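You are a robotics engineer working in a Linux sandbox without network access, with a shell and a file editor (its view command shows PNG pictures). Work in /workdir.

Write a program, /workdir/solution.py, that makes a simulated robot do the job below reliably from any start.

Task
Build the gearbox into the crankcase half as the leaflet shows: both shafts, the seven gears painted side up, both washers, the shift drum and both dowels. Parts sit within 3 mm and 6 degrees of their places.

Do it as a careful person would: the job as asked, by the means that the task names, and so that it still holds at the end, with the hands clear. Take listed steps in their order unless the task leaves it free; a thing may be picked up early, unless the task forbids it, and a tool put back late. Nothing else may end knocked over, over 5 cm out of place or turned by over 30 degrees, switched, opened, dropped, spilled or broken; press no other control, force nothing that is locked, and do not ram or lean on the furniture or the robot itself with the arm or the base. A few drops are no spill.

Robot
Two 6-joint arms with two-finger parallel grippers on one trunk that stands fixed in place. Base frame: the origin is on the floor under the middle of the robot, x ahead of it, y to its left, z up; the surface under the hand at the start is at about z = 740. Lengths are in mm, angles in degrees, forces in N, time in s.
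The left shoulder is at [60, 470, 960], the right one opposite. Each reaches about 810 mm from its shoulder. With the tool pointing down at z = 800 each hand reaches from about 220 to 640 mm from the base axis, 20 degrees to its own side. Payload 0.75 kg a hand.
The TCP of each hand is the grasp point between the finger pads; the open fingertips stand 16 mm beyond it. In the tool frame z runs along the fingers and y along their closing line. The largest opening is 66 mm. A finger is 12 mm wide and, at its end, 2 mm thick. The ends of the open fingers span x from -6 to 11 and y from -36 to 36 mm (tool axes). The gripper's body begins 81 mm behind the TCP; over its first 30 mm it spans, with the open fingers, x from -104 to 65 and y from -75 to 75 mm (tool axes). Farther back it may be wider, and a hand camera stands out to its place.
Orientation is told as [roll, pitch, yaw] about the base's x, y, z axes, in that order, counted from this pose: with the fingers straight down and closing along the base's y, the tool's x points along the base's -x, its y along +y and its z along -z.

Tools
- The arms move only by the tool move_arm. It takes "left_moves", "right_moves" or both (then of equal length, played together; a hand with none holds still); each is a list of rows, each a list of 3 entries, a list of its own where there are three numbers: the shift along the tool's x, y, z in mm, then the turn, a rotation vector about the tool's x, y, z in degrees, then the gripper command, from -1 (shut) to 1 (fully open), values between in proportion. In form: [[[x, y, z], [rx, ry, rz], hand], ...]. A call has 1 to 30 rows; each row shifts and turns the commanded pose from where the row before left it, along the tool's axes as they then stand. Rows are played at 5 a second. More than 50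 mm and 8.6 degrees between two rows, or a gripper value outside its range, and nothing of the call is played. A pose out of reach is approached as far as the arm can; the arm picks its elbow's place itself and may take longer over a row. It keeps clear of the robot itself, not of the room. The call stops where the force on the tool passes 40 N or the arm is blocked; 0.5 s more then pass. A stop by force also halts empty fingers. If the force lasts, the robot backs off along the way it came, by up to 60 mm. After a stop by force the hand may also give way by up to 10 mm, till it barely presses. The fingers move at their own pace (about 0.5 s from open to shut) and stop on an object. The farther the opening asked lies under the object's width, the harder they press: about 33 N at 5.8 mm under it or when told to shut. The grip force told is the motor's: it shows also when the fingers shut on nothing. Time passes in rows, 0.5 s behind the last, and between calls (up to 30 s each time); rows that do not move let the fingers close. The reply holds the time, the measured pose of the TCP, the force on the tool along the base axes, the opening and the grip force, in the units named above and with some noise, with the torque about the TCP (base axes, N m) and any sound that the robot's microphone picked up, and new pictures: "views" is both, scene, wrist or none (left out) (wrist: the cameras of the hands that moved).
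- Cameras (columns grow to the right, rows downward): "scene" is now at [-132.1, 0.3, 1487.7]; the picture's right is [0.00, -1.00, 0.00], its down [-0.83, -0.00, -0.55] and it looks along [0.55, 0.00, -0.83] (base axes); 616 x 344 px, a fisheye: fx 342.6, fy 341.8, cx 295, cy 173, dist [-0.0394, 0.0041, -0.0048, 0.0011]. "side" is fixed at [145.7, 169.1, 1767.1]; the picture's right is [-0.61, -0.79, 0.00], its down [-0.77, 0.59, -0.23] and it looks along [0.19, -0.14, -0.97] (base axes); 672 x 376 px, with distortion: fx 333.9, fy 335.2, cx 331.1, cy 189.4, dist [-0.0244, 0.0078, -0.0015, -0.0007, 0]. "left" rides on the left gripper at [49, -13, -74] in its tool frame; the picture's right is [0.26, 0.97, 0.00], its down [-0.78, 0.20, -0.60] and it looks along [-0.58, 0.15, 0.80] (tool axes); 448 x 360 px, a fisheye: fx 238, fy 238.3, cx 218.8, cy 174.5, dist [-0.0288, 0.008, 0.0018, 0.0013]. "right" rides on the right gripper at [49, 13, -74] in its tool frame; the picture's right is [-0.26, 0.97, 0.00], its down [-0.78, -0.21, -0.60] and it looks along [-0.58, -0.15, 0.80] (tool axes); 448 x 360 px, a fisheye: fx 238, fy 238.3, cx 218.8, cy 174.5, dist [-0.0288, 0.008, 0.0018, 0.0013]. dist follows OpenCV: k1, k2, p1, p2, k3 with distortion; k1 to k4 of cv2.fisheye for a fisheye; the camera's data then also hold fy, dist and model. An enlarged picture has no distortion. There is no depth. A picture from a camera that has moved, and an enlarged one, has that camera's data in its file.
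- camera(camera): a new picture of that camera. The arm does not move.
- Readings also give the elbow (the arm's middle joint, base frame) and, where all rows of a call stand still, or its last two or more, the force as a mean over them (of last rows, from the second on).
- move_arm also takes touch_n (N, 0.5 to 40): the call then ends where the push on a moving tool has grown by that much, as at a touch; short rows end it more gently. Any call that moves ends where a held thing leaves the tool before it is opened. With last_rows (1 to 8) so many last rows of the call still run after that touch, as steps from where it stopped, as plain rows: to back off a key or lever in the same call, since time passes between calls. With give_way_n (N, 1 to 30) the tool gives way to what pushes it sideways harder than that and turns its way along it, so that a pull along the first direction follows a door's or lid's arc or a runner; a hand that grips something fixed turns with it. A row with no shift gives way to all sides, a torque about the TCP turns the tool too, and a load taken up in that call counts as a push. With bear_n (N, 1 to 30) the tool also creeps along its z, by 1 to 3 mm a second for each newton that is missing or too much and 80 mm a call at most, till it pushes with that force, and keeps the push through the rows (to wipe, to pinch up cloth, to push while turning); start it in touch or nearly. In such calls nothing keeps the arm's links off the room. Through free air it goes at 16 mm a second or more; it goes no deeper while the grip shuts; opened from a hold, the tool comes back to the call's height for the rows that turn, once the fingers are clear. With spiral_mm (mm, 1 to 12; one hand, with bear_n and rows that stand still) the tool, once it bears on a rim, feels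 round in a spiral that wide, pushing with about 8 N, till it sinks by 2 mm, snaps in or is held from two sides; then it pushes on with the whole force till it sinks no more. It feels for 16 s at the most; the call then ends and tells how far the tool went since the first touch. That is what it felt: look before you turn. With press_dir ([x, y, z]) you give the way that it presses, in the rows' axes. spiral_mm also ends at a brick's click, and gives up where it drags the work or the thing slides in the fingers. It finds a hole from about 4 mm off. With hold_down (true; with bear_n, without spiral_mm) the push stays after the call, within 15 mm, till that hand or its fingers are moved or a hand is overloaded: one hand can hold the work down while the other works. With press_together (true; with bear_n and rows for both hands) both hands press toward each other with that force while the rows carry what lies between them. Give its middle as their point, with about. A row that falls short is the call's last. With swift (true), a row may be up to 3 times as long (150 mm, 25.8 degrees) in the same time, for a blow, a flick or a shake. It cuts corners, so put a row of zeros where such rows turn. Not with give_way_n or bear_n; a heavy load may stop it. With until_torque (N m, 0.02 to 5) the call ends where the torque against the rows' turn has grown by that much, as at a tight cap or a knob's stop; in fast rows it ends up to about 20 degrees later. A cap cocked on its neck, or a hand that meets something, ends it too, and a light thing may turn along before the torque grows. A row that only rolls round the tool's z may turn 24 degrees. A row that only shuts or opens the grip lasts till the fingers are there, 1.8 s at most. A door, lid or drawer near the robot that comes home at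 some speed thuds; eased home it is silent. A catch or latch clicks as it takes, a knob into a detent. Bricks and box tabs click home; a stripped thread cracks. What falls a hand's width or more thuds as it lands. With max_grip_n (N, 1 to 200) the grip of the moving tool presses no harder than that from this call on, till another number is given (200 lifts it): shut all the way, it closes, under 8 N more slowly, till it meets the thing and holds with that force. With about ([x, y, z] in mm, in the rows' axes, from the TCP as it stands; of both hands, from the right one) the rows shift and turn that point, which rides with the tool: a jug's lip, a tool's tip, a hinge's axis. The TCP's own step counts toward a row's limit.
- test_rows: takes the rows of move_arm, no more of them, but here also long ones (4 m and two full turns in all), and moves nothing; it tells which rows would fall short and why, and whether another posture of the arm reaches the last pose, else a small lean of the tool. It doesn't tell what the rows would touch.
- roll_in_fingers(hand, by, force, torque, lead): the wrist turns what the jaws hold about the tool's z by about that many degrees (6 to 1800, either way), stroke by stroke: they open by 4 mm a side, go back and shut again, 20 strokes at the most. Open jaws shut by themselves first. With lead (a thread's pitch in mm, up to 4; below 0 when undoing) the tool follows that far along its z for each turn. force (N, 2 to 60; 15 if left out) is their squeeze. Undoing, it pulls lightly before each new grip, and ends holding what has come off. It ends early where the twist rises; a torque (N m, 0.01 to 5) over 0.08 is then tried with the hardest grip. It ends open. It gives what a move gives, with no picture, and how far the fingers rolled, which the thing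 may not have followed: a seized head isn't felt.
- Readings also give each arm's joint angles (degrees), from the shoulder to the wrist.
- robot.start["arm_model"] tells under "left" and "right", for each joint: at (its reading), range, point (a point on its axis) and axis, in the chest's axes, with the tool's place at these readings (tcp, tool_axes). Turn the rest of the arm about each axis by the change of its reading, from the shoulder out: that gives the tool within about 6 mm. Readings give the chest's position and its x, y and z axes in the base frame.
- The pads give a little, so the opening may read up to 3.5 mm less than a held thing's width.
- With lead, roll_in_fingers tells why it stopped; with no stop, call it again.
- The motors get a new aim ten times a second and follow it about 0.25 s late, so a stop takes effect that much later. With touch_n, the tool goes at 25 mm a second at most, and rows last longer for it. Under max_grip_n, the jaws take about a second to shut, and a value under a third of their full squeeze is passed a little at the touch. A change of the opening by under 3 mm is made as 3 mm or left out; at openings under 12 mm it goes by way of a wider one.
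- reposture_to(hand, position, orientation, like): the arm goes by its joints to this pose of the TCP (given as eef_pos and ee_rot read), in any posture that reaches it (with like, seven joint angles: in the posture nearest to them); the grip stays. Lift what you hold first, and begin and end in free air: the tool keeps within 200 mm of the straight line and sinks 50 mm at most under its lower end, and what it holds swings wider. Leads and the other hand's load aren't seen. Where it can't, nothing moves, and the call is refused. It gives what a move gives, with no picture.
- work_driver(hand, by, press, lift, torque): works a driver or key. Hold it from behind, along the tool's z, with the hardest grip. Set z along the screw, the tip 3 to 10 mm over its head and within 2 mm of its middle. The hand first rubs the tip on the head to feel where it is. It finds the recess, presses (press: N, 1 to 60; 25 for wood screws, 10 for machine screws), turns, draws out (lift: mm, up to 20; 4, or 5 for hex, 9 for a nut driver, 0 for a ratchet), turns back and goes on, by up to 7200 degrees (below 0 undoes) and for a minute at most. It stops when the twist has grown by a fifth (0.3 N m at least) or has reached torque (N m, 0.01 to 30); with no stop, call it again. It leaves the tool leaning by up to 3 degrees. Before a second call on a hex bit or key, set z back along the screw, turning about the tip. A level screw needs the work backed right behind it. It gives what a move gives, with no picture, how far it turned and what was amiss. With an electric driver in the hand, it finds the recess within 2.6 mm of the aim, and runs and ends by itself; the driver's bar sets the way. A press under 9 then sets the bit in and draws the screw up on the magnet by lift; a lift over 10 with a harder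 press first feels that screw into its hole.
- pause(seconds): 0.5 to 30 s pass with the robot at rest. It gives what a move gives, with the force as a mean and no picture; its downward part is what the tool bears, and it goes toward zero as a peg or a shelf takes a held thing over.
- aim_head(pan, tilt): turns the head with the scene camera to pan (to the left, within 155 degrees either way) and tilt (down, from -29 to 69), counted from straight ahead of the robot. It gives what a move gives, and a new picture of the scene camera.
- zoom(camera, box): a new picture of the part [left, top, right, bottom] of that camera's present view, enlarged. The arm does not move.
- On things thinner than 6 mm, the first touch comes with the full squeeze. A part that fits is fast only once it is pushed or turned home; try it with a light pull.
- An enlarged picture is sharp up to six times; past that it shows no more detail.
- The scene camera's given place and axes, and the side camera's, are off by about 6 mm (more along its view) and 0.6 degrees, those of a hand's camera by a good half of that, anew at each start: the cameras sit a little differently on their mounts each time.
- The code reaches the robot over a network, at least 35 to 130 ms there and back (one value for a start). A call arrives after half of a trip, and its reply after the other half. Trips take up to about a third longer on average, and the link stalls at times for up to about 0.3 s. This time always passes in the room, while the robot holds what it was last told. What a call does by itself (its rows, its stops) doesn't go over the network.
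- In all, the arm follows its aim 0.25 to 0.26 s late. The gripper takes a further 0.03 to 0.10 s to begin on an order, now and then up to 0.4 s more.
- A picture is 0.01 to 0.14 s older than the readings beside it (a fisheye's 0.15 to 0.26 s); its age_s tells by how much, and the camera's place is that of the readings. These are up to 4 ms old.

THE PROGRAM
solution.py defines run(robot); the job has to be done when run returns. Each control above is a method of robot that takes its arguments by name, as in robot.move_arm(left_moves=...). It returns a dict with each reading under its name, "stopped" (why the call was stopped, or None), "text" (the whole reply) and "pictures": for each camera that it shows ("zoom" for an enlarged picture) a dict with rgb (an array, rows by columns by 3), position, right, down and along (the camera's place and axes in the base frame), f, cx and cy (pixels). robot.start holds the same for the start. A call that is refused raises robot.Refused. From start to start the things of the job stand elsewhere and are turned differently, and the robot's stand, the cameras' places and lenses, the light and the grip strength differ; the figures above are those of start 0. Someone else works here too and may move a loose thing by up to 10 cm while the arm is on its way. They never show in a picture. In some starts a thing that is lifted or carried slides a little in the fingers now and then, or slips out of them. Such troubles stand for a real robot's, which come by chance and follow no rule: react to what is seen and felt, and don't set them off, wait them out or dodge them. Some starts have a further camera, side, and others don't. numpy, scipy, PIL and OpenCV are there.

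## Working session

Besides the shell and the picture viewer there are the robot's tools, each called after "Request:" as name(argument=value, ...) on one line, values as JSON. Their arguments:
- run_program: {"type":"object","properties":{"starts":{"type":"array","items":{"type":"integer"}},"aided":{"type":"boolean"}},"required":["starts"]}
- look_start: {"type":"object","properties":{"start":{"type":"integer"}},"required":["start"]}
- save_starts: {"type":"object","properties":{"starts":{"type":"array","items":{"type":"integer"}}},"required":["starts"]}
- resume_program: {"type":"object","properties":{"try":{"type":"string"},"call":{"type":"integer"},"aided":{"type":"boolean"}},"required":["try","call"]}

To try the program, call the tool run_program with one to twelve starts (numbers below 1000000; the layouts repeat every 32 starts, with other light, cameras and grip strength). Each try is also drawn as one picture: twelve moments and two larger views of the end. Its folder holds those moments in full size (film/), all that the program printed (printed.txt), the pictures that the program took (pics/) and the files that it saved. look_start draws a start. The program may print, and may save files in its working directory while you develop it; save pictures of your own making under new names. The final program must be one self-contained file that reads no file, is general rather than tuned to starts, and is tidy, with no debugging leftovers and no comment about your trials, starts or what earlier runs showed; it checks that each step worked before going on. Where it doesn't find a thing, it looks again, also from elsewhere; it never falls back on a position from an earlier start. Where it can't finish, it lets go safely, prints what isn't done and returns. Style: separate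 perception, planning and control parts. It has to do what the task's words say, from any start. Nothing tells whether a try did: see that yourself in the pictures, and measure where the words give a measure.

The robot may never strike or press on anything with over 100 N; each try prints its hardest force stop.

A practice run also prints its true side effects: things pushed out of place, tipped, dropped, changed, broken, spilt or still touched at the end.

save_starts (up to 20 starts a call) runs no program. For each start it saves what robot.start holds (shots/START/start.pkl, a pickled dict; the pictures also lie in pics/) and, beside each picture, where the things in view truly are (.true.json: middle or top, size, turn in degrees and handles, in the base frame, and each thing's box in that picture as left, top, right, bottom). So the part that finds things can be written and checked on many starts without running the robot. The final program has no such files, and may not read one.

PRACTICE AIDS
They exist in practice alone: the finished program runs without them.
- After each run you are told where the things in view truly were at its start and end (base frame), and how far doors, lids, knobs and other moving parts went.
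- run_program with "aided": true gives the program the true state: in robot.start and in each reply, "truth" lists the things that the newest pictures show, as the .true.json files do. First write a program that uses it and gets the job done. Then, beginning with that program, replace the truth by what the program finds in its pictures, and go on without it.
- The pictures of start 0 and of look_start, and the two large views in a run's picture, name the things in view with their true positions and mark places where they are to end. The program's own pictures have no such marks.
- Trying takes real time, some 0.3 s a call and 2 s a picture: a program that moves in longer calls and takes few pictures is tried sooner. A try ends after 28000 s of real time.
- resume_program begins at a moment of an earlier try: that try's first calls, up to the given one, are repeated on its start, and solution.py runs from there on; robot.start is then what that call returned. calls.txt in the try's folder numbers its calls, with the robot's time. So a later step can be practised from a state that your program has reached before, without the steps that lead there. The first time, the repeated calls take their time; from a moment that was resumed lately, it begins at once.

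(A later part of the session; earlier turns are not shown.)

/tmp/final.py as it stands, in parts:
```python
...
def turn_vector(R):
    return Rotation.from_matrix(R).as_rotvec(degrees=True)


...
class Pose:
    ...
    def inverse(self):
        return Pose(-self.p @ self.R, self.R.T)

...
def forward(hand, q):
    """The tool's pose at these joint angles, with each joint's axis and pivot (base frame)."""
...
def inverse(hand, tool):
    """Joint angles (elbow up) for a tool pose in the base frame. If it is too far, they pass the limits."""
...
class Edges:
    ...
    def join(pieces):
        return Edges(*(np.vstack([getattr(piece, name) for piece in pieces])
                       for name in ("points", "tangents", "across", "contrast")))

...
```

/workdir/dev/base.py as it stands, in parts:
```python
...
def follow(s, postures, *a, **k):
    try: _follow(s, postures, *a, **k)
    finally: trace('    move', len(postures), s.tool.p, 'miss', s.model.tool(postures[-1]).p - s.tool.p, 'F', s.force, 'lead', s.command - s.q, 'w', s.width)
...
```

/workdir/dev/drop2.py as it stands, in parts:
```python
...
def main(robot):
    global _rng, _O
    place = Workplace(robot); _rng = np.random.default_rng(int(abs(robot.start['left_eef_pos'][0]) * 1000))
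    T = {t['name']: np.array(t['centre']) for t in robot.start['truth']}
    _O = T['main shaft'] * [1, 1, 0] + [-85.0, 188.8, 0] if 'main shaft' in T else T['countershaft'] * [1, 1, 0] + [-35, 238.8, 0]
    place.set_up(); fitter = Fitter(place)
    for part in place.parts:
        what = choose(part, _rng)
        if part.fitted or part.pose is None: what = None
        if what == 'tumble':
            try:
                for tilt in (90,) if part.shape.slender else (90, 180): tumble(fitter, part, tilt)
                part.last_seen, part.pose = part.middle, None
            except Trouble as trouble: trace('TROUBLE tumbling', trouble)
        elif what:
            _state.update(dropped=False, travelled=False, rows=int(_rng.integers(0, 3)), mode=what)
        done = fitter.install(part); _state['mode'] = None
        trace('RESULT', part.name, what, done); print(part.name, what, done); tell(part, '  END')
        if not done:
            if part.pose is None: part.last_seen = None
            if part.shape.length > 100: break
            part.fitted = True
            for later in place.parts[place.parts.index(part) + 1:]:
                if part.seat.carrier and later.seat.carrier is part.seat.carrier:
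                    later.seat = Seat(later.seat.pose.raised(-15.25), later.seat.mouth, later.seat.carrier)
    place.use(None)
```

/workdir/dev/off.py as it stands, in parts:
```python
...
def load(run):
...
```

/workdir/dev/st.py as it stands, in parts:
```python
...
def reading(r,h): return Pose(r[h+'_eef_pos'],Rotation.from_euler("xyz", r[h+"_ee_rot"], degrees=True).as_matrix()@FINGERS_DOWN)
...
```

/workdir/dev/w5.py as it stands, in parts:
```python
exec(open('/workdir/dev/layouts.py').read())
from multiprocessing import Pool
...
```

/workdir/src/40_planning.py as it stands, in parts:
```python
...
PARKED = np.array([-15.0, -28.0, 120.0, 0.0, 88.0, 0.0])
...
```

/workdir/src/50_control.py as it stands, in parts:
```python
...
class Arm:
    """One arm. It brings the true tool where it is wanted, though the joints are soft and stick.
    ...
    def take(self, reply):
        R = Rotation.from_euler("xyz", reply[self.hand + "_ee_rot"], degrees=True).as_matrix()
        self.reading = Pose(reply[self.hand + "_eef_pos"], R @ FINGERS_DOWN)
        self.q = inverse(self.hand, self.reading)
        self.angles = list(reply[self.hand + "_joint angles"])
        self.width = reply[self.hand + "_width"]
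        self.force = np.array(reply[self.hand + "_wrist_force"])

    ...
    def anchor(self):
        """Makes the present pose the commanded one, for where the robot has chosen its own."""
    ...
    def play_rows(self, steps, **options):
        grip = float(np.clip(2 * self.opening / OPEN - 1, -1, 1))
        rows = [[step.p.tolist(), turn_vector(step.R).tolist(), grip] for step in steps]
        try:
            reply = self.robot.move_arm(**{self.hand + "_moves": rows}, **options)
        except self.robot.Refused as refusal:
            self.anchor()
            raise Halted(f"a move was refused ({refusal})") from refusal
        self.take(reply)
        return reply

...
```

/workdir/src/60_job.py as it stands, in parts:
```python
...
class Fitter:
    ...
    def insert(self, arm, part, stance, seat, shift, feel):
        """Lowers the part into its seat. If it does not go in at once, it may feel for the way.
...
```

```bash
cd /workdir && sed -n 413,431p runs/029_start219/trace.txt | cut -c1-200; echo ...; sed -n 473,482p runs/029_start219/trace.txt | cut -c1-200; sed -n 497,514p runs/029_start219/trace.txt | cut -c1-200; cat dev/off.py | head -60; cat src/10_geometry.py | sed -n 80,164p; cat src/20_models.py
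```

```text
 369 plan main shaft's washer left 0.3 1.0 lean 0 0 1 0.0 
 370     move 10 [-155.99 -136.46  800.53] miss [ 0.27  2.65 -4.2 ] F [ 1.8 -4.5  3.1] lead [-0.06 -0.44  0.54  0.09 -0.52 -0.29] w 65.5
 371 look left 135 170 [ 0.64  0.3  -0.59  0.14  0.03  0.01]
 372 measure main shaft's washer 86 86 76 86 0.9 [-159.23 -133.43  740.59] [-0. -0.  1.] moved [-0.97  0.16  0.55]
 373     move 1 [-156.95 -133.6   776.94] miss [ 0.04  0.61 -1.41] F [ 1.5 -4.2  3.1] lead [-0.16 -0.59  0.73 -0.04 -0.86  0.35] w 41.5
 374     move 1 [-156.92 -132.53  763.06] miss [ 0.14 -0.84  0.51] F [-4.1 11.3  2. ] lead [-0.12 -0.64  0.6   0.11 -0.9   0.16] w 41.5
 375     move 1 [-157.43 -133.16  762.29] miss [ 0.69 -0.35  0.91] F [-2.6 11.4 -1.2] lead [-0.03 -1.87  0.29 -0.   -1.03  0.18] w 41.5
 376     move 1 [-157.07 -133.13  759.07] miss [ 0.38 -0.4   0.72] F [-5.8 16.8  2.8] lead [-0.25 -0.54 -0.11  0.08 -0.69 -0.14] w 41.5
 377     move 1 [-156.93 -133.82  756.65] miss [ 0.21  0.28 -0.09] F [-2.6  7.2  3.3] lead [-0.14 -0.61  0.11 -0.05 -0.84 -0.04] w 41.5
 378     move 1 [-156.23 -135.29  755.74] miss [-0.48  1.76 -1.58] F [-1.7  3.9  6.3] lead [-0.18 -0.44  0.56 -0.   -0.49 -0.09] w 41.5
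 379     move 1 [-155.9  -135.27  755.89] miss [-0.85  1.84 -2.64] F [  5.5 -17.6  -1. ] lead [-0.09 -2.67  1.06  0.01 -1.06 -0.05] w 41.5
 380     move 1 [-155.93 -135.14  756.  ] miss [-0.84  1.74 -2.6 ] F [  5.6 -17.    0.7] lead [ 0.01 -2.3   0.93  0.08 -0.8  -0.02] w 41.5
 381     move 1 [-156.24 -135.2   756.29] miss [-0.56  1.87 -2.79] F [  6.7 -17.5   1.7] lead [ 0.01 -1.97  0.93  0.04 -0.66 -0.  ] w 41.2
 382     move 1 [-156.26 -135.    756.4 ] miss [-0.58  1.73 -2.6 ] F [  5.6 -17.3   4. ] lead [-0.04 -1.63  0.87 -0.11 -0.43  0.07] w 41.2
 385 REFUSED reposture_to it found no way there; nothing moved
 385     move 1 [-156.43 -134.88  756.36] miss [-0.41  1.64 -2.46] F [  3.8 -14.2   8.7] lead [0. 0. 0. 0. 0. 0.] w 41.0
 386     move 9 [-157.07 -132.14  857.47] miss [ 0.65 -2.73  3.83] F [ 0.   1.9 -4.8] lead [ 0.02 -2.73 -1.31 -0.06  0.27 -0.09] w 41.5
 387 TROUBLE main shaft's washer a pose was out of reach
 387 comb [-133.   -160.    753.91] 386 225
...
 423 plan countershaft's washer left 1.8 1.0 lean 29 7 1 0.0 
 424     move 9 [-148.77 -223.03  806.59] miss [-0.3   0.09 -2.58] F [ 1.8 -3.5  3.6] lead [-0.04 -0.03 -0.84  0.4   0.36 -0.63] w 66.0
 425 look left 0 0 [0. 0. 0. 0. 0. 0.]
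 426 measure countershaft's washer 86 86 69 86 0.9 [-149.22 -227.36  745.46] [-0.03  0.39  0.92] moved [-0.24 -0.21  0.31]
 427     move 1 [-149.78 -222.55  785.47] miss [-0.12  0.1  -1.62] F [ 2.5 -3.8  2.4] lead [ 0.14 -0.21 -0.23  0.07 -0.53 -0.4 ] w 41.0
 430 REFUSED reposture_to it found no way there; nothing moved
 430     move 1 [-150.11 -222.44  783.05] miss [  0.33  -0.26 -13.67] F [ 2.5 -1.9  3. ] lead [0. 0. 0. 0. 0. 0.] w 41.0
 431     move 7 [-151.12 -221.87  862.29] miss [ 1.   -0.57 -0.99] F [-1.   1.7 -5.7] lead [-0.18 -2.24 -1.56  0.18  0.84  0.17] w 41.0
 432 TROUBLE countershaft's washer a pose was out of reach
 432 comb [-133.   -260.    752.74] 403 225
 446 plan countershaft's washer right 1.1 2.3 lean 13 29 1 0.0 
 447     move 4 [-154.97 -218.93  808.41] miss [ 1.55 -1.11 -2.81] F [1.4 2.6 3.3] lead [-0.25  0.   -0.07 -0.18 -0.38 -0.16] w 65.8
 448 look right 0 0 [0. 0. 0. 0. 0. 0.]
 449 measure countershaft's washer 83 87 83 86 0.9 [-149.02 -227.19  746.49] [-0.45  0.52  0.72] moved [ 0.1   0.02 -0.06]
 450     move 1 [-153.68 -220.68  790.05] miss [ 0.14 -0.93 -1.84] F [0.  1.9 2.7] lead [-0.3  -0.06  0.24  0.03 -0.76 -0.08] w 41.8
 451     move 1 [-153.32 -221.24  782.42] miss [-0.07 -0.05  0.54] F [1.3 3.4 3.2] lead [-0.2  -0.02 -0.16 -0.23 -0.03 -0.29] w 41.8
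 452     move 1 [-153.16 -221.58  769.51] miss [-0.28  0.12  0.38] F [1.  2.9 3. ] lead [-0.08 -0.15  0.04 -0.18 -0.32  0.01] w 41.8
 453     move 1 [-152.88 -221.81  766.9 ] miss [-0.45  0.52  0.11] F [ 0.2 -2.8  2.5] lead [ 0.06 -0.04 -0.65  0.11 -0.08 -0.41] w 41.8
 454     move 1 [-153.47 -222.21  763.81] miss [0.09 0.9  0.59] F [-2.1 -5.2  3.7] lead [ 0.12 -0.22 -0.45 -0.18 -0.47  0.14] w 41.8
 455     move 1 [-153.75 -222.79  760.8 ] miss [0.4  1.52 0.51] F [-3.2 -7.3  3.8] lead [ 0.06 -0.12 -0.76 -0.01 -0.21 -0.17] w 41.8
 456     move 1 [-153.42 -222.52  760.7 ] miss [ 0.06  1.28 -1.82] F [-4.8 -8.4  9.8] lead [ 0.11  0.23 -0.88 -0.07 -0.25  0.  ] w 41.0
 457     move 1 [-153.31 -222.42  760.7 ] miss [-0.05  1.17 -1.82] F [-4.3 -7.3 10.4] lead [ 0.14  0.3  -0.7  -0.03 -0.43  0.07] w 41.0
 458     move 1 [-153.43 -222.49  760.6 ] miss [0.12 0.07 0.1 ] F [-2.  -1.   4.4] lead [-0.08 -1.08 -0.18 -0.12 -0.24 -0.12] w 41.0
 458 at part -2.2 [0.09 1.26 2.28] [-2.  -1.   4.4]
 459 gripped 1.2 [-1.74 -4.57 -3.66] [-0.1  4.8  2.6]
 461     move 8 [-151.29 -219.84  858.88] miss [0.47 1.9  2.42] F [-0.1 -2.7 -5. ] lead [-0.01 -2.03 -0.87 -0.    0.15  0.06] w 41.2
 462 TROUBLE countershaft's washer the fingers did not close on it
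 462 comb [-133.   -250.    752.88] 404 225
"""offline helpers"""
import glob,pickle,os,re,sys,json
import numpy as np, cv2
np.set_printoptions(linewidth=200,suppress=True,precision=2)
def source(pat='src/*.py'): return ''.join(open(f).read() for f in sorted(glob.glob('/workdir/'+pat)))
class Pic(dict):
    def __missing__(s,k):
        if k=='rgb': return cv2.imread(s['file'])[:,:,::-1].copy()
        raise KeyError(k)
def load(run):
    d=glob.glob(f'/workdir/runs/{run}*')[0] if not os.path.isdir(run) else run
    log,notes=pickle.load(open(d+'/log.pkl','rb'))
    files={}
    for f in sorted(glob.glob(d+'/pics/*.png'),key=lambda f:int(os.path.basename(f).split('_')[0])):
        files.setdefault(os.path.basename(f)[:-4].split('_')[1],[]).append(f)
    for n,k,r in log:
        for name in list(r.get('pictures',{})):
            r['pictures'][name]=Pic(r['pictures'][name],file=files[name].pop(0) if files.get(name) else None)
    return log,notes
def picture(log,i): return list(log[i][2]['pictures'].values())[0]
def montage(ims,cols,out,labels=None):
    H=max(i.shape[0] for i in ims);W=max(i.shape[1] for i in ims); rows=(len(ims)+cols-1)//cols
    M=np.zeros((rows*H,cols*W,3),np.uint8)
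    for k,i in enumerate(ims):
        i=np.ascontiguousarray(i)
        if labels is not None: cv2.putText(i,str(labels[k]),(3,14),0,0.5,(255,255,0),1)
        M[k//cols*H:k//cols*H+i.shape[0],k%cols*W:k%cols*W+i.shape[1]]=i
    cv2.imwrite('/workdir/view/'+out,M[:,:,::-1])
    def shifted(self, shift):
        return Pose(self.p + shift, self.R)

    def raised(self, height):
        return Pose(self.p + np.multiply.outer(height, UP), self.R)

    def nudged(self, change):
        return Pose(self.p + change[:3], turn(change[3:]) @ self.R)

    def change_to(self, other):
        return np.concatenate([other.p - self.p, turn_vector(other.R @ self.R.T)])

    def towards(self, other, share):
        return self.nudged(self.change_to(other) * share)


FINGERS_DOWN = np.diag([-1.0, 1.0, -1.0])
SIDES = {"left": 1, "right": -1}
SHOULDER = np.array([60.0, 470.0, 960.0])
UPPER_ARM = np.array([59.55, 0.0, 300.0])
FOREARM = 300.0
WRIST_TO_TCP = 199.7
JOINT_LOW = np.array([-124.0, -64.0, 18.0, -154.0, 10.0, -172.0])
JOINT_HIGH = np.array([154.0, 70.0, 164.0, 154.0, 124.0, 172.0])
JOINT_STIFFNESS = np.array([43, 220, 200, 10, 37, 10]) * 1000 * RAD**2  # N mm a square degree
SHOULDER_TORQUE = 17.0  # N m, the most that the shoulder can raise


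def shoulder(hand):
    return SHOULDER * [1, SIDES[hand], 1]


def forward(hand, q):
    """The tool's pose at these joint angles, with each joint's axis and pivot (base frame)."""
    s = SIDES[hand]
    waist = about_z(-s * q[0])
    upper = waist @ about_y(q[1])
    fore = upper @ about_y(q[2])
    rolled = fore @ about_z(-s * q[3])
    bent = rolled @ about_y(q[4])
    root = shoulder(hand)
    elbow = root + upper @ UPPER_ARM
    wrist = elbow + fore[:, 2] * FOREARM
    tool = Pose(wrist + bent[:, 2] * WRIST_TO_TCP, bent @ about_z(-s * q[5]))
    axes = [-s * UP, waist[:, 1], waist[:, 1], -s * fore[:, 2], rolled[:, 1], -s * bent[:, 2]]
    return tool, np.array(axes), np.array([root, root, elbow, elbow, wrist, wrist])


def inverse(hand, tool):
    """Joint angles (elbow up) for a tool pose in the base frame. If it is too far, they pass the limits."""
    s = SIDES[hand]
    x, y, z = (tool.along(-WRIST_TO_TCP) - shoulder(hand)).T
    reach, upper = np.hypot(x, y), norm(UPPER_ARM)
    bend = np.arccos(np.clip((reach**2 + z**2 - upper**2 - FOREARM**2) / (2 * upper * FOREARM), -1, 1))
    rise = np.arctan2(reach, z) - np.arctan2(FOREARM * np.sin(bend), upper + FOREARM * np.cos(bend))
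    crank, azimuth = math.atan2(UPPER_ARM[0], UPPER_ARM[2]), np.arctan2(y, x)
    forearm = Rotation.from_euler("ZY", np.stack([azimuth, rise + bend], -1)).as_matrix()
    xs, ys, zs = (forearm.swapaxes(-1, -2) @ tool.R).T
    return np.degrees([-s * azimuth, rise - crank, bend + crank, -s * np.arctan2(zs[1], zs[0]),
                       np.arccos(np.clip(zs[2], -1, 1)), -s * np.arctan2(ys[2], -xs[2])]).T


def gravity_loads(hand, q):
    """The torques (N m) on the joints from the arm's own weight, and from each newton in the hand."""
    def levers(place):
        return (np.cross(UP, place - pivots) * axes).sum(1) / 1000

    tool, axes, pivots = forward(hand, q)
    own = np.zeros(6)
    for place, weight, borne_by in [(pivots[2], 9.0, 2), (pivots[4], 9.0, 4), (tool.along(-90), 10.8, 6)]:
        own[:borne_by] += weight * levers(place)[:borne_by]
    return own, levers(tool.p)


def within_limits(q, margin=0.0):
    return ((q > JOINT_LOW + margin) & (q < JOINT_HIGH - margin)).all(-1)


def tool_turn(heading, tilt):
    """Fingers down, hand camera behind them as seen along the heading, then tilted forward.

    The closing line of the fingers stays level."""
    return about_z(heading) @ about_y(-tilt) @ FINGERS_DOWN


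# ======================================================================================
# Models: the crankcase, the bench round it, the parts and the gripper
# ======================================================================================

BRIGHTER = np.ones(3) / math.sqrt(3)
ANY_CONTRAST = np.zeros(3)


class Edges:
    """Points on the edges of a thing. Towards `across` the colour changes by `contrast`.

    A contrast is a direction in red, green and blue, or a pair of them if either may show."""

    def __init__(self, points, tangents, across, contrast):
        self.points, self.tangents, self.across = points, tangents, across
        self.contrast = np.broadcast_to(contrast, (len(points), 2, 3))

    def __len__(self):
        return len(self.points)

    def __getitem__(self, keep):
        return Edges(self.points[keep], self.tangents[keep], self.across[keep], self.contrast[keep])

    def placed(self, pose):
        return Edges(pose.apply(self.points), self.tangents @ pose.R.T, self.across @ pose.R.T,
                     self.contrast)

    @staticmethod
    def join(pieces):
        return Edges(*(np.vstack([getattr(piece, name) for piece in pieces])
                       for name in ("points", "tangents", "across", "contrast")))

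    @staticmethod
    def ring(centre, radius, contrast, count):
        """A level circle whose outside differs from its inside by `contrast`."""
        out = circle(count)
        return Edges(np.array(centre) + out * radius, np.cross(UP, out), out, contrast)

    @staticmethod
    def line(start, end, across, contrast, count):
        share = (np.arange(count)[:, None] + 0.5) / count
        ones = np.ones((count, 1))
        return Edges(start + (end - start) * share, unit(end - start) * ones, across * ones, contrast)


MAT_Z, BOARD_Z, BEARING_Z, RIM_Z, RACK_Z = 740.0, 759.0, 781.7, 802.2, 760.2
MAIN_BEARING, COUNTER_BEARING, DRUM_BEARING = (0.0, 0.0), (0.0, -38.8), (38.04, -78.05)
BIG_BEARING = (0.04, 64.13)
DOWEL_BOSSES = [(-61.16, 104.1), (-68.2, -111.11)]
LUGS = [(12.02, 132.38), (66.14, 88.16), (75.22, 16.02), (80.03, -54.04), (19.96, -118.19),
        (-73.24, 41.05), (-76.18, -39.0)]
RIM_WIDTH = 6.51
RIM = np.array([
    (14.9, 124.0), (19.4, 122.5), (31.6, 117.0), (42.9, 108.1), (53.9, 93.7), (59.8, 78.8),
    (62.2, 59.6), (67.6, 7.0), (71.3, -76.3), (71.1, -85.5), (66.7, -94.5), (63.1, -99.4),
    (56.0, -106.5), (47.0, -109.1), (38.5, -109.9), (-40.9, -109.7), (-48.3, -108.9),
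    (-54.1, -105.7), (-59.3, -101.6), (-63.3, -96.1), (-67.3, -89.1), (-67.4, -81.5),
    (-65.5, 25.0), (-61.8, 61.9), (-59.4, 79.7), (-53.5, 93.6), (-43.4, 107.5), (-30.9, 117.4),
    (-17.5, 123.1), (-13.1, 124.2), (1.4, 125.9)])


def case_edges():
    """The edges of the crankcase by which a camera finds its own place."""
    pieces = []
    for centre, outer, inner in [(MAIN_BEARING, 15.43, 10.29), (COUNTER_BEARING, 15.43, 10.29),
                                 (DRUM_BEARING, 13.93, 8.71)]:
        pieces += [Edges.ring((*centre, BEARING_Z), outer, BRIGHTER, 24),
                   Edges.ring((*centre, BEARING_Z), inner, -BRIGHTER, 16)]
    pieces.append(Edges.ring((*BIG_BEARING, 784.9), 12.67, BRIGHTER, 16))
    for centres, z, outer, inner in [(LUGS, 802.04, 6.34, 2.69), (DOWEL_BOSSES, 801.7, 10.04, 5.32)]:
        for centre in centres:
            ring = Edges.ring((*centre, z), outer, -BRIGHTER, 20)
            depth = [cv2.pointPolygonTest(RIM.astype(np.float32), tuple(p[:2]), True) for p in ring.points]
            pieces += [ring[np.array(depth) < -RIM_WIDTH - 1], Edges.ring((*centre, z), inner, BRIGHTER, 10)]
    eyes = np.array(LUGS + DOWEL_BOSSES)
    corners = np.column_stack([RIM, np.full(len(RIM), RIM_Z)])
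    for start, end in zip(corners, np.roll(corners, -1, 0)):
        out, count = np.cross(UP, unit(end - start)), max(1, round(norm(end - start) / 6))
        for line in (Edges.line(start, end, out, BRIGHTER, count),
                     Edges.line(start + out * RIM_WIDTH, end + out * RIM_WIDTH, out, -BRIGHTER, count)):
            pieces.append(line[norm(line.points[:, None, :2] - eyes, axis=2).min(1) > 11])
    return Edges.join(pieces)


CASE_EDGES = case_edges()
CASE_MIDDLE = np.array([0.0, 5.0, 795.0])
```

```bash
cd /workdir && cat > /tmp/a.py <<'E'
import sys; sys.path.insert(0,'/workdir/dev')
from off import *
log,notes=load('029_start219')
for i in list(range(380,387))+list(range(424,432)):
    n,k,r=log[i]
    print(i,n,{a:(np.round(b[-1][0],1).tolist() if 'moves' in a else b) for a,b in k.items()})
    print('    ',r.get('left_joint angles'),r.get('left_eef_pos'),r.get('left_elbow'),(r.get('text') or '')[:260].replace('\n',' | ') if n=='move_arm' and 'reach' in r.get('text','') else '')
E
python3 /tmp/a.py; grep -l "out of reach" runs/*/trace.txt; grep -c "REFUSED" runs/*/trace.txt | grep -v ":0"
```

```text
380 move_arm {'left_moves': [2.0, 1.2, 2.7]}
     [71.6, 55.5, 0.0, 59.1, -3.2, 61.7, 69.4] [248.7, -64.5, 757.2] [149.0, 204.0, 1081.1] 
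381 move_arm {'left_moves': [1.1, 1.6, 2.7]}
     [71.6, 55.0, 0.0, 59.9, -3.3, 60.9, 69.4] [248.3, -64.6, 757.6] [148.0, 203.9, 1082.9] 
382 move_arm {'left_moves': [0.0, 2.2, 2.7]}
     [71.6, 54.6, 0.0, 60.8, -3.3, 60.0, 69.5] [248.2, -64.4, 757.8] [148.0, 205.0, 1084.8] 
383 move_arm {'left_moves': [0.8, 1.9, 2.4]}
     [71.6, 54.5, 0.0, 61.0, -3.3, 59.7, 69.4] [248.0, -64.4, 757.8] [148.0, 204.8, 1085.9] time_s: 568.8 | left_eef_pos: [248.0, -64.4, 757.8] | left_ee_rot: [-3.4, -4.5, -3.5] | left_wrist_force: [4.7, -15.1, 10.0] | left_torque: [0.5, 0.24, 0.08] | left_width: 41.0 | left_grip_force: 0.1 | left_joint angles: [71.6, 54.5, 0.0, 61.0, -3.3, 59.7, 69.4] | left_elbow:
384 pause {'seconds': 0.5}
     [71.6, 54.5, 0.0, 61.0, -3.3, 59.7, 69.4] [248.0, -64.3, 757.8] [148.0, 204.8, 1085.9] 
385 reposture_to {'hand': 'left', 'position': [248.0, -64.3, 757.8], 'orientation': [-3.4, -4.499999999999988, -3.5], 'like': [71.6, 54.5, 0.0, 61.0, -3.3, 59.7, 69.4]}
     None None None 
386 move_arm {'left_moves': [-1.1, -0.6, -11.6]}
     [71.5, 45.9, 0.0, 57.3, -3.3, 72.6, 69.6] [248.9, -61.1, 858.8] [141.0, 225.8, 1126.1] 
424 move_arm {'left_moves': [0.0, 0.0, 0.0]}
     [70.8, 51.1, 0.0, 62.7, 11.4, 35.8, -28.7] [250.3, -148.9, 810.6] [149.1, 214.0, 1101.9] 
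425 camera {'camera': 'left'}
     None None None 
426 zoom {'camera': 'left', 'box': [192, 37, 272, 117]}
     None None None 
427 move_arm {'left_moves': [11.3, -4.0, 18.1]}
     [71.1, 53.0, 0.0, 63.5, 11.2, 33.1, -30.6] [248.8, -148.5, 789.6] [149.0, 209.0, 1093.0] 
428 move_arm {'left_moves': [7.6, -2.2, 13.1]}
     [71.2, 53.1, 0.0, 63.5, 11.2, 32.8, -30.7] [248.7, -148.6, 787.8] [149.2, 208.9, 1092.1] time_s: 634.6 | left_eef_pos: [248.7, -148.6, 787.8] | left_ee_rot: [6.9, -30.9, -96.1] | left_wrist_force: [2.8, -4.1, 4.0] | left_torque: [0.22, 0.12, -0.01] | left_width: 41.0 | left_grip_force: 0.1 | left_joint angles: [71.2, 53.1, 0.0, 63.5, 11.2, 32.8, -30.7] | left_elb
429 pause {'seconds': 0.5}
     [71.2, 53.1, 0.0, 63.6, 11.2, 32.8, -30.7] [248.4, -148.4, 787.2] [149.2, 208.9, 1092.1] 
430 reposture_to {'hand': 'left', 'position': [248.4, -148.4, 787.2], 'orientation': [6.900000000000003, -30.9, -96.10000000000002], 'like': [71.2, 53.1, 0.0, 63.6, 11.2, 32.8, -30.7]}
     None None None 
431 move_arm {'left_moves': [-5.8, 1.4, -9.5]}
     [71.3, 45.6, 0.0, 62.1, 8.5, 41.1, -27.6] [248.6, -147.8, 866.6] [142.1, 228.0, 1127.2] 
runs/029_start219/trace.txt
runs/029_start219/trace.txt:2
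```

```bash
cd /workdir && cat > /tmp/a.py <<'E'
import sys; sys.path.insert(0,'/workdir/dev')
from off import *
log,notes=load('029_start219')
for i in (383,428):
    print(log[i][2]['text']); print(log[i][2]['stopped'])
E
python3 /tmp/a.py; sed -n 1,79p src/10_geometry.py; cat src/24_bench.py
```

```text
time_s: 568.8
left_eef_pos: [248.0, -64.4, 757.8]
left_ee_rot: [-3.4, -4.5, -3.5]
left_wrist_force: [4.7, -15.1, 10.0]
left_torque: [0.5, 0.24, 0.08]
left_width: 41.0
left_grip_force: 0.1
left_joint angles: [71.6, 54.5, 0.0, 61.0, -3.3, 59.7, 69.4]
left_elbow: [148.0, 204.8, 1085.9]
left hand out of reach, approached as far as the arm can: row 1 (row 1: the arm would meet the robot's body; short by 10.0 mm and 1.0 degrees)
right_eef_pos: [260.1, -526.4, 1045.0]
right_ee_rot: [-0.2, -0.4, -15.5]
right_wrist_force: [-0.2, 0.3, -0.4]
right_torque: [-0.03, 0.0, -0.03]
right_width: 65.8
right_grip_force: 0.1
right_joint angles: [-15.6, -29.0, 0.0, 120.2, -0.2, 88.4, -0.1]
right_elbow: [-30.0, -444.7, 1251.0]
left joints allow a turn about the tool's z of: [0.0, -40.0]
chest position: [-0.1, -0.1, 960.0]
chest axes: [[1.0, 0.0, 0.0001], [0.0, 1.0, 0.0], [-0.0001, 0.0, 1.0]]
head pan, tilt: [-0.1, 52.0]
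None
time_s: 634.6
left_eef_pos: [248.7, -148.6, 787.8]
left_ee_rot: [6.9, -30.9, -96.1]
left_wrist_force: [2.8, -4.1, 4.0]
left_torque: [0.22, 0.12, -0.01]
left_width: 41.0
left_grip_force: 0.1
left_joint angles: [71.2, 53.1, 0.0, 63.5, 11.2, 32.8, -30.7]
left_elbow: [149.2, 208.9, 1092.1]
left hand out of reach, approached as far as the arm can: row 1 (row 1: the arm would meet the robot's body; short by 14.0 mm and 0.0 degrees)
right_eef_pos: [260.1, -526.4, 1045.0]
right_ee_rot: [-0.2, -0.4, -15.5]
right_wrist_force: [-0.4, -0.8, 0.1]
right_torque: [-0.03, 0.02, -0.01]
right_width: 65.8
right_grip_force: 0.2
right_joint angles: [-15.6, -29.0, 0.0, 120.2, -0.2, 88.4, -0.1]
right_elbow: [-30.0, -444.7, 1251.0]
left joints allow a turn about the tool's z of: [0.0, -140.0]
chest position: [0.0, -0.1, 960.0]
chest axes: [[1.0, 0.0, 0.0], [0.0, 1.0, 0.0], [0.0, 0.0, 1.0]]
head pan, tilt: [-0.1, 52.0]
None
# ======================================================================================
# Geometry
# ======================================================================================

UP = np.array([0.0, 0.0, 1.0])
RAD = np.pi / 180
norm = np.linalg.norm


def unit(v):
    return v / (norm(v, axis=-1, keepdims=True) + 1e-12)


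def turn(vector):
    """Rotation matrix of a rotation vector in degrees."""
    return cv2.Rodrigues(np.asarray(vector, float) * RAD)[0]


def turn_vector(R):
    return Rotation.from_matrix(R).as_rotvec(degrees=True)


def about_y(angle):
    c, s = math.cos(angle * RAD), math.sin(angle * RAD)
    return np.array([[c, 0, s], [0, 1, 0], [-s, 0, c]])


def about_z(angle):
    c, s = math.cos(angle * RAD), math.sin(angle * RAD)
    return np.array([[c, -s, 0], [s, c, 0], [0, 0, 1]])


def angle_between(a, b):
    return math.atan2(norm(np.cross(a, b)), np.dot(a, b)) / RAD


def swing(a, b):
    """The smallest rotation that takes the direction a to the direction b."""
    return turn(unit(np.cross(a, b) + [1e-10, 0, 0]) * angle_between(a, b))


def circle(count):
    """Unit vectors all round the z axis."""
    a = np.arange(count) * 2 * np.pi / count
    return np.column_stack([np.cos(a), np.sin(a), np.zeros(count)])


def grid(*axes):
    return np.stack(np.meshgrid(*axes, indexing="ij"), -1).reshape(-1, len(axes)).astype(float)


class Pose:
    """A place and an orientation, or a row of them. Small changes are 6-vectors in mm and degrees."""

    def __init__(self, p=(0, 0, 0), R=np.eye(3)):
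        self.p, self.R = np.array(p, float), R

    def __matmul__(self, other):
        return Pose(self.p + (self.R @ other.p[..., None])[..., 0], self.R @ other.R)

    def __getitem__(self, index):
        return Pose(self.p[index], self.R[index])

    @property
    def axis(self):
        return self.R[..., 2]

    def inverse(self):
        return Pose(-self.p @ self.R, self.R.T)

    def apply(self, points):
        return np.asarray(points, float) @ self.R.T + self.p

    def local(self, points):
        return (np.asarray(points, float) - self.p) @ self.R

    def along(self, distance):
        return self.p + self.axis * distance

FURNITURE = [  # x from, x to, y from, y to, top
    (-85, 86, -128, 143, BOARD_Z),  # the board under the crankcase
    (-43, 113, -257, -161, RACK_Z),  # the shafts' rack
    (-91, -59, -257, -161, 750.4),  # the dowels' rack
    (-158, -110, -186.6, -181, 747), (-158, -110, -236.6, -231, 747)]  # the washers' rails
WIRING = [
    (-24, 205, -900, -300, 753), (10, 195, -900, -328, 790),  # the wiring board and what is on it
    (-175, -70, -900, -352, 753), (-70, -35, -900, -368, 753),  # its leads
    (222, 420, -900, -352, 1000)]  # its card
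SHAFT_HOLES = [Seat(Pose((85.0, -188.8, 744)), RACK_Z), Seat(Pose((35.0, -238.8, 744)), RACK_Z)]
RACK_HOLES = {MAIN_SHAFT: SHAFT_HOLES, COUNTERSHAFT: SHAFT_HOLES, DRUM: [Seat(Pose((-15.1, -188.8, 746)), RACK_Z)]}
MAT = (-213, 240, -400, 298)  # the part of it that is searched
CASE_FLOOR_Z = 780.0
LEAFLET_WIDTH, LEAFLET_DEPTH = 420.0, 195.0
LEAFLET_SLOPE = np.array([134.0, 0.0, 265.0])  # from the sheet's foot to its top
PLATFORM = (-400, 182, -720, 720, 835)  # the robot's own, in the base frame


class Relief:
    """The height of everything over the bench, on a grid."""
    STEP = 1.25
    CORNER = np.array([-480.0, -900.0])
    CELLS = (760, 1280)
    MARGINS = (0, 1.5, 3, 6, 10, 18)

    def __init__(self, heights=None):
        self.heights = np.full(self.CELLS, MAT_Z, np.float32) if heights is None else heights
        self.grown = {0: self.heights}

    @classmethod
    def of_surroundings(cls, base, leaflet):
        """What has to be left alone. base is the robot's base frame, and leaflet the middle of the sheet's foot."""
        relief = cls()
        for *sides, top in WIRING:
            relief.fill(rectangle(*sides), top)
        relief.fill(base.apply(rectangle(*PLATFORM[:4])), PLATFORM[4])
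        for x in np.arange(-2, LEAFLET_DEPTH, 3) if leaflet else []:
            top = MAT_Z + LEAFLET_SLOPE[2] * min(1, (x + 7) / LEAFLET_SLOPE[0])
            relief.fill(leaflet.apply(rectangle(x, x + 4, -LEAFLET_WIDTH / 2 - 3, LEAFLET_WIDTH / 2 + 3)), top)
        return relief

    def with_crankcase(self):
        relief = Relief(self.heights.copy())
        for *sides, top in FURNITURE:
            relief.fill(rectangle(*sides), top)
        rim = np.column_stack([RIM, np.zeros(len(RIM))])
        outward = np.cross(UP, unit(np.roll(rim, -1, 0) - np.roll(rim, 1, 0)))
        relief.fill(rim + outward * RIM_WIDTH, RIM_Z)
        relief.fill(rim, CASE_FLOOR_Z)
        for centres, radius, top in [(LUGS, 6.3, RIM_Z), (DOWEL_BOSSES, 10, RIM_Z), ([BIG_BEARING], 32, 785)]:
            for centre in centres:
                relief.fill(circle(24) * radius + (*centre, 0), top)
        return relief

    def fill(self, corners, top):
        cells = (corners[:, :2] - self.CORNER) / self.STEP
        cv2.fillPoly(self.heights, [np.round(cells[:, ::-1] * 16).astype(np.int32)], float(top), shift=4)
        self.grown = {0: self.heights}

    def cells(self, points):
        index = np.round((points[..., :2] - self.CORNER) / self.STEP).astype(int)
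        return tuple(np.clip(index[..., k], 0, self.CELLS[k] - 1) for k in (0, 1))

    def with_points(self, points):
        heights = self.heights.copy()
        np.maximum.at(heights, self.cells(points), points[:, 2])
        return Relief(heights)

    def with_parts(self, parts):
        skins = [part.pose.apply(part.shape.skin) for part in parts if part.pose is not None]
        return self.with_points(np.vstack([np.zeros((0, 3)), *skins]))

    def widened(self, margin):
        """The greatest height within the margin of each cell; the least if the margin is below 0."""
        if margin not in self.grown:
            disc = cv2.getStructuringElement(cv2.MORPH_ELLIPSE, (2 * round(abs(margin) / self.STEP) + 1,) * 2)
            self.grown[margin] = (cv2.dilate if margin > 0 else cv2.erode)(self.heights, disc)
        return self.grown[margin]

    def height(self, points, margin=0):
        return self.widened(margin)[self.cells(points)]

    def clearance(self, points, wariness):
        """The widest margin that all these points keep; -1 if one of them touches.

        wariness is the share of the margin that each point has to keep downwards as well."""
        kept, cells = -1, self.cells(points)
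        for margin in self.MARGINS:
            if (points[:, 2] - wariness * margin < self.widened(margin)[cells] - 0.3).any():
                break
            kept = margin
        return kept

    def hides(self, points, eye):
        march = points[:, None] + unit(eye - points)[:, None] * np.arange(4.0, 100.0, 3.0)[:, None]
        return (march[..., 2] < self.height(march) - 2).any(1)


def rectangle(x_from, x_to, y_from, y_to):
    return np.array([(x_from, y_from, 0), (x_to, y_from, 0), (x_to, y_to, 0), (x_from, y_to, 0)], float)


RESTING_GROUND = Relief().with_crankcase()
```

```bash
cd /workdir && cat dev/mk.sh dev/xbase.py dev/base.py dev/rec.py dev/resume.py; cat src/00_head.py; sed -n 1,30p dev/exp10.py; grep -n "class ArmModel" -A95 src/30_perception.py
```

```text
#!/bin/bash
cd /workdir; cat src/*.py dev/rec.py "$@" > solution.py; python3 -m py_compile solution.py && python3 -m pyflakes solution.py 2>/dev/null | head
import numpy as np, pickle, time, cv2
from scipy.spatial.transform import Rotation as Rot
R0=np.diag([-1.,1,-1])
def rot(rpy): return Rot.from_euler('xyz',rpy,degrees=True).as_matrix()@R0
LOGF=open('trace.txt','w')
class X:
    def __init__(s,robot):
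        s.robot=robot; s.last=robot.start; s.log=[('start',{},robot.start)]
        s.cmd={h:(np.array(s.last[h+'_eef_pos']),rot(s.last[h+'_ee_rot'])) for h in ('left','right')}
        s.g={'left':1,'right':1}
    def call(s,name,**k):
        r=getattr(s.robot,name)(**k)
        s.log.append((name,k,dict(r,cmd=dict(s.cmd),last={a:b for a,b in s.last.items() if a not in('pictures','truth','arm_model')})))
        if 'left_eef_pos' in r: s.last=r
        return r
    def pose(s,h): return np.array(s.last[h+'_eef_pos']),rot(s.last[h+'_ee_rot'])
    def sync(s,h): s.cmd[h]=s.pose(h)
    def go(s,hand,p,R=None,g=None,step=45,still=0,**k):
        p=np.array(p,float)
        p0,Ra=s.cmd[hand]
        if R is None: R=Ra
        if g is None: g=s.g[hand]
        s.g[hand]=g
        dr=Rot.from_matrix(Ra.T@R).as_rotvec()
        n=int(max(1,np.ceil(np.linalg.norm(p-p0)/step),np.ceil(np.degrees(np.linalg.norm(dr))/8)))
        rows=[];Rc=Ra
        for i in range(n):
            rows.append([(Rc.T@(p-p0)/n).tolist(),np.degrees(dr/n).tolist(),g])
            Rc=Rc@Rot.from_rotvec(dr/n).as_matrix()
        rows+=[[[0,0,0],[0,0,0],g]]*still
        while rows:
            r=s.call('move_arm',**{hand+'_moves':rows[:30]},**k); rows=rows[30:]
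            if r['stopped']: break
        s.cmd[hand]=(p,R)
        s.show(hand,'go')
        if r['stopped']: print('   STOPPED',r['stopped'])
        return r
    def show(s,h,tag=''):
        r=s.last
        print(file=LOGF,*[f"{len(s.log)-1:3d} {tag} t={r['time_s']} {h} cmd={np.round(s.cmd[h][0],1)} pos={r[h+'_eef_pos']} rot={r[h+'_ee_rot']} F={r[h+'_wrist_force']} w={r[h+'_width']} gf={r[h+'_grip_force']}"]); LOGF.flush()
    def save(s,name='log.pkl'):
        pickle.dump(s.log,open(name,'wb'))
    def goj(s,hand,p,R,g=None,**k):
        """joint-space line"""
        if g is None: g=s.g[hand]
        s.g[hand]=g
        pa,Ra=s.cmd[hand]; qa=ik(hand,pa,Ra); qb=ik(hand,p,R)
        assert qb is not None and qb[2]>17 and qb[4]<124 and abs(qb[5])<173 and qb[1]<69,qb
        n=1
        while True:
            P=[fk(hand,qa+(qb-qa)*i/n) for i in range(n+1)]
            rows=[[(P[i][1].T@(P[i+1][0]-P[i][0])).tolist(),np.degrees(Rot.from_matrix(P[i][1].T@P[i+1][1]).as_rotvec()).tolist(),g] for i in range(n)]
            if max(np.linalg.norm(r[0]) for r in rows)<45 and max(np.linalg.norm(r[1]) for r in rows)<8.4: break
            n+=1
        while rows:
            r=s.call('move_arm',**{hand+'_moves':rows[:30]},**k); rows=rows[30:]
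            if r['stopped']: print('   STOPPED',r['stopped']); break
            if 'out of reach' in r['text']: print('   REACH')
        s.cmd[hand]=(np.array(p,float),R); s.show(hand,'goj')
        return r
def feas(h,p,R):
    q=ik(h,p,R); return q is not None and q[2]>19 and q[4]<122 and abs(q[5])<170 and q[1]<67 and abs(q[3])<150
def show(part, view, pose, **k):
    k = {a: (b.p, b.R) if isinstance(b, Pose) else b for a, b in k.items()}
    REC.note('fit', part.name, view.pose.p, view.pose.R, pose.p, pose.R, k, view.project(visible_edges(part.shape, view, pose).points))
def true_poses(job, truth):
    T = {t['name']: np.array(t['centre']) for t in truth}
    O = T['main shaft'] * [1,1,0] + [-85.0, 188.8, 0]
    left = list(truth)
    for part in job.parts:
        key = {'gear': part.name.replace(' gear', ' marked gear'), 'washer': 'thrust washer', 'dowel': 'case dowel'}.get(part.name.split()[-1], part.name)
        c = [t for t in left if t['name'] == key]
        if not c: trace('no truth', part.name); continue
        t = max(c, key=lambda t: t['centre'][1]); left.remove(t)
        part.pose = Pose([*(np.array(t['centre']) - O)[:2], t['foot_top_z'][0]])
    return O
_follow = Arm.follow
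def follow(s, postures, *a, **k):
    try: _follow(s, postures, *a, **k)
    finally: trace('    move', len(postures), s.tool.p, 'miss', s.model.tool(postures[-1]).p - s.tool.p, 'F', s.force, 'lead', s.command - s.q, 'w', s.width)
Arm.follow = follow
# ---- development only: records all calls, so that a try can be replayed offline ----
import pickle as _pickle, time as _time, traceback as _tb
np.set_printoptions(linewidth=200, suppress=True, precision=2)
_TRACE = open('trace.txt', 'w')
def _strip(r):
    r = dict(r)
    r['pictures'] = {n: {k: v for k, v in p.items() if k != 'rgb'} for n, p in r.get('pictures', {}).items()}
    return r
class Recorder:
    def __init__(s, robot):
        s._r = robot; s.start = robot.start; s.Refused = robot.Refused
        s.log = [('start', {}, _strip(robot.start))]; s.notes = []; s.truth = {}; s.t0 = _time.time()
        s._truth(robot.start)
    def _truth(s, r):
        if r.get('truth'): s.truth = r['truth']
    def __getattr__(s, name):
        def call(**k):
            if _time.time() - s.t0 > 5000: raise TimeoutError('dev time cap')
            try: r = getattr(s._r, name)(**k)
            except s.Refused as e:
                s.log.append((name, k, {'refused': str(e)})); trace('REFUSED', name, e); raise
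            s.log.append((name, k, _strip(r))); s._truth(r)
            if r.get('stopped'): trace('STOPPED', r['stopped'])
            return r
        return call
    def note(s, *a): s.notes.append((len(s.log) - 1,) + a)
    def save(s): _pickle.dump((s.log, s.notes), open('log.pkl', 'wb'))
REC = None
def trace(*a):
    print(f'{len(REC.log)-1:4d}', *a, file=_TRACE); _TRACE.flush()
def run(robot):
    global REC
    REC = Recorder(robot)
    try: main(REC)
    except Exception: print(_tb.format_exc()[-1500:]); trace(_tb.format_exc())
    finally: REC.save(); print('calls', len(REC.log), 'real', round(_time.time() - REC.t0), 'cpu', round(_time.process_time()), 'MB', __import__('resource').getrusage(0).ru_maxrss // 1024)
# practice only: goes on from a moment at which the first DONE parts are fitted
def main(robot):
    start = dict(robot.start); start['pictures'] = {h: robot.camera(camera=h)['pictures'][h] for h in SIDES}
    start.update({k: v for k, v in robot.pause(seconds=0.5).items() if k != 'pictures'}); robot.start = start
    place = Workplace(robot)
    for part in place.parts[:DONE]: part.pose, part.fitted = part.seat.pose, True
    scan, comb = place.scan_scene, place.comb
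    place.comb = lambda *a: None
    place.set_up(); place.comb = comb
    place.parts[DONE].pose, place.parts[DONE].last_seen = None, np.array(LAST, float)
    fitter = Fitter(place)
    for part in place.parts[DONE:UPTO]:
        if not fitter.install(part): break
    place.use(None)
    print([(p.name, p.fitted) for p in place.parts[DONE:UPTO]])
"""Builds the gearbox into the crankcase half, in the order of the leaflet.

The file has six parts: geometry, models, perception, planning, control and the job itself.
Lengths are in mm and angles in degrees. Unless a name says otherwise, places are given in the
bench frame: its origin lies under the main shaft's bearing, z is the height above the floor,
and the countershaft's bearing lies towards -y.
"""
import math
from dataclasses import dataclass, replace
from functools import lru_cache
from itertools import product

import cv2
import numpy as np
from scipy.ndimage import gaussian_filter1d
from scipy.spatial import ConvexHull
from scipy.spatial.transform import Rotation

def main(robot):
    arm=Arm(robot,'left'); a=arm.reading
    for q in ([45,62,42,0,38,0],[45,66,40,0,36,0],[45,68,38,0,36,0],[45,69.5,36,0,36,0],[45,71,33,0,36,0],[45,73,33,0,36,0],[45,66,25,0,46,0],[45,66,18,0,46,0],[45,66,14,0,46,0],[45,60,40,0,10,0],[45,60,40,0,4,0]):
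        s=a.inverse()@forward('left',np.array(q,float))[0]
        r=robot.test_rows(left_moves=[[s.p.tolist(),turn_vector(s.R).tolist(),1]]); print(q,r['text'][:170])
263:class ArmModel:
264-    """Where an arm's tool and camera truly are for given joint readings.
265-
266-    It learns 17 numbers from pictures of the crankcase: the joints' offsets, the place and lean
267-    of the arm's foot, and the camera's seat on the gripper."""
268-    PRIOR = stiffness(*[2.5] * 6, 15, 15, 4, 0.3, 0.3, 4, 4, 4, 0.4, 0.4, 0.4)
269-    SCATTER = np.array([0.35, 0.35, 0.35, 0.08, 0.08, 0.08])
270-
271-    def __init__(self, hand, base, mount):
272-        self.hand, self.stated_mount = hand, mount
273-        self.stated_foot = base @ Pose(shoulder(hand))
274-        self.sightings = []
275-        self.fingers = Pose()
276-        self.covariance = np.linalg.inv(self.PRIOR)
277-        self.adopt(np.zeros(17))
278-
279-    def adopt(self, numbers):
280-        self.numbers, self.offsets = numbers, numbers[:6]
281-        self.foot = self.stated_foot.nudged(np.append(numbers[6:11], 0))
282-        self.base = self.foot @ Pose(-shoulder(self.hand))
283-        self.mount = self.stated_mount.nudged(numbers[11:])
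284-
285-    def gripper(self, q):
286-        return self.base @ forward(self.hand, q + self.offsets)[0]
287-
288-    def tool(self, q):
289-        return self.gripper(q) @ self.fingers
290-
291-    def camera(self, q):
292-        return self.gripper(q) @ self.mount
293-
294-    def joints(self, tool):
295-        return inverse(self.hand, self.base.inverse() @ tool @ self.fingers.inverse()) - self.offsets
296-
297-    def jacobian(self, q, point):
298-        """How a point that rides with the tool moves and turns for a degree of each joint."""
299-        _, axes, pivots = forward(self.hand, q + self.offsets)
300-        axes = axes @ self.base.R.T
301-        return np.hstack([np.cross(axes, point - self.base.apply(pivots)) * RAD, axes]).T
302-
303-    def sensitivity(self, q):
304-        tool = self.gripper(q)
305-        eye = tool.apply(self.mount.p)
306-        level = np.eye(3)[:2]
307-        lean = np.hstack([np.cross(level, eye - self.foot.p) * RAD, level]).T
308-        return np.hstack([self.jacobian(q, eye), np.eye(6)[:, :3], lean, np.kron(np.eye(2), tool.R)])
309-
310-    def doubt(self, q):
311-        """Covariance of the camera's predicted pose."""
312-        H = self.sensitivity(q)
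313-        return H @ self.covariance @ H.T + np.diag(self.SCATTER**2) * 4
314-
315-    def learn(self, q, fit):
316-        """Takes in a sighting. Those from postures near the newest one count most."""
317-        self.sightings.append((q, fit))
318-        weights = []
319-        for q_then, seen in self.sightings:
320-            scatter = np.diag((self.SCATTER * min(1, 0.2 + np.abs(q_then - q).max() / 12)) ** 2)
321-            weights.append(np.linalg.solve(np.eye(6) + seen.information @ scatter, seen.information))
322-        for _ in range(3 if len(self.sightings) < 12 else 1):
323-            normal, pull = self.PRIOR.copy(), -self.PRIOR @ self.numbers
324-            for (q_then, seen), weight in zip(self.sightings, weights):
325-                H, miss = self.sensitivity(q_then), self.camera(q_then).change_to(seen.pose)
326-                if len(self.sightings) >= 12 and q_then is not q:
327-                    weight = weight / (1 + miss @ weight @ miss / 60)
328-                normal += H.T @ weight @ H
329-                pull += H.T @ weight @ miss
330-            self.covariance = np.linalg.inv(normal)
331-            self.adopt(self.numbers + self.covariance @ pull)
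332-
333-
```

```bash
cd /workdir && cp -r src src_old10 && cat > dev/exp11.py <<'E'
def main(robot):
    import pickle
    out=[]
    def probe(arm,q):
        s=arm.reading.inverse()@forward(arm.hand,np.array(q,float))[0]
        try: t=robot.test_rows(**{arm.hand+'_moves':[[s.p.tolist(),turn_vector(s.R).tolist(),1]]})['text']
        except robot.Refused as e: t='REF '+str(e)
        out.append((arm.hand,list(q),t)); return t
    for hand in ('left','right'):
        arm=Arm(robot,hand); arm.anchor()
        if hand=='right':
            arms.follow([PARKED]); 
        else:
            other=Arm(robot,'right'); other.anchor(); other.follow([PARKED]); arms=arm; arm.take(robot.pause(seconds=0.5))
        for q0 in ((60,64,68,70,72,75,78,82,88) if hand=='left' else (68,72,78)):
            for q12 in ((100,), (110,), (116,), (125,),(135,)):
                row=[]
                for q1 in (30,40,46,52,58,64):
                    q2=q12[0]-q1
                    t=probe(arm,[q0,q1,q2,0,180-q12[0]-15,q0-20])
                    row.append('B' if 'body' in t else '.' if 'short' not in t else '?')
                print(hand,q0,q12,''.join(row))
    pickle.dump(out,open('probe.pkl','wb')); print(out[0][2][:300]); print([o[2][:400] for o in out if 'body' in o[2]][:3])
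E
dev/mk.sh dev/base.py dev/exp11.py
```

```text
(no output)
```

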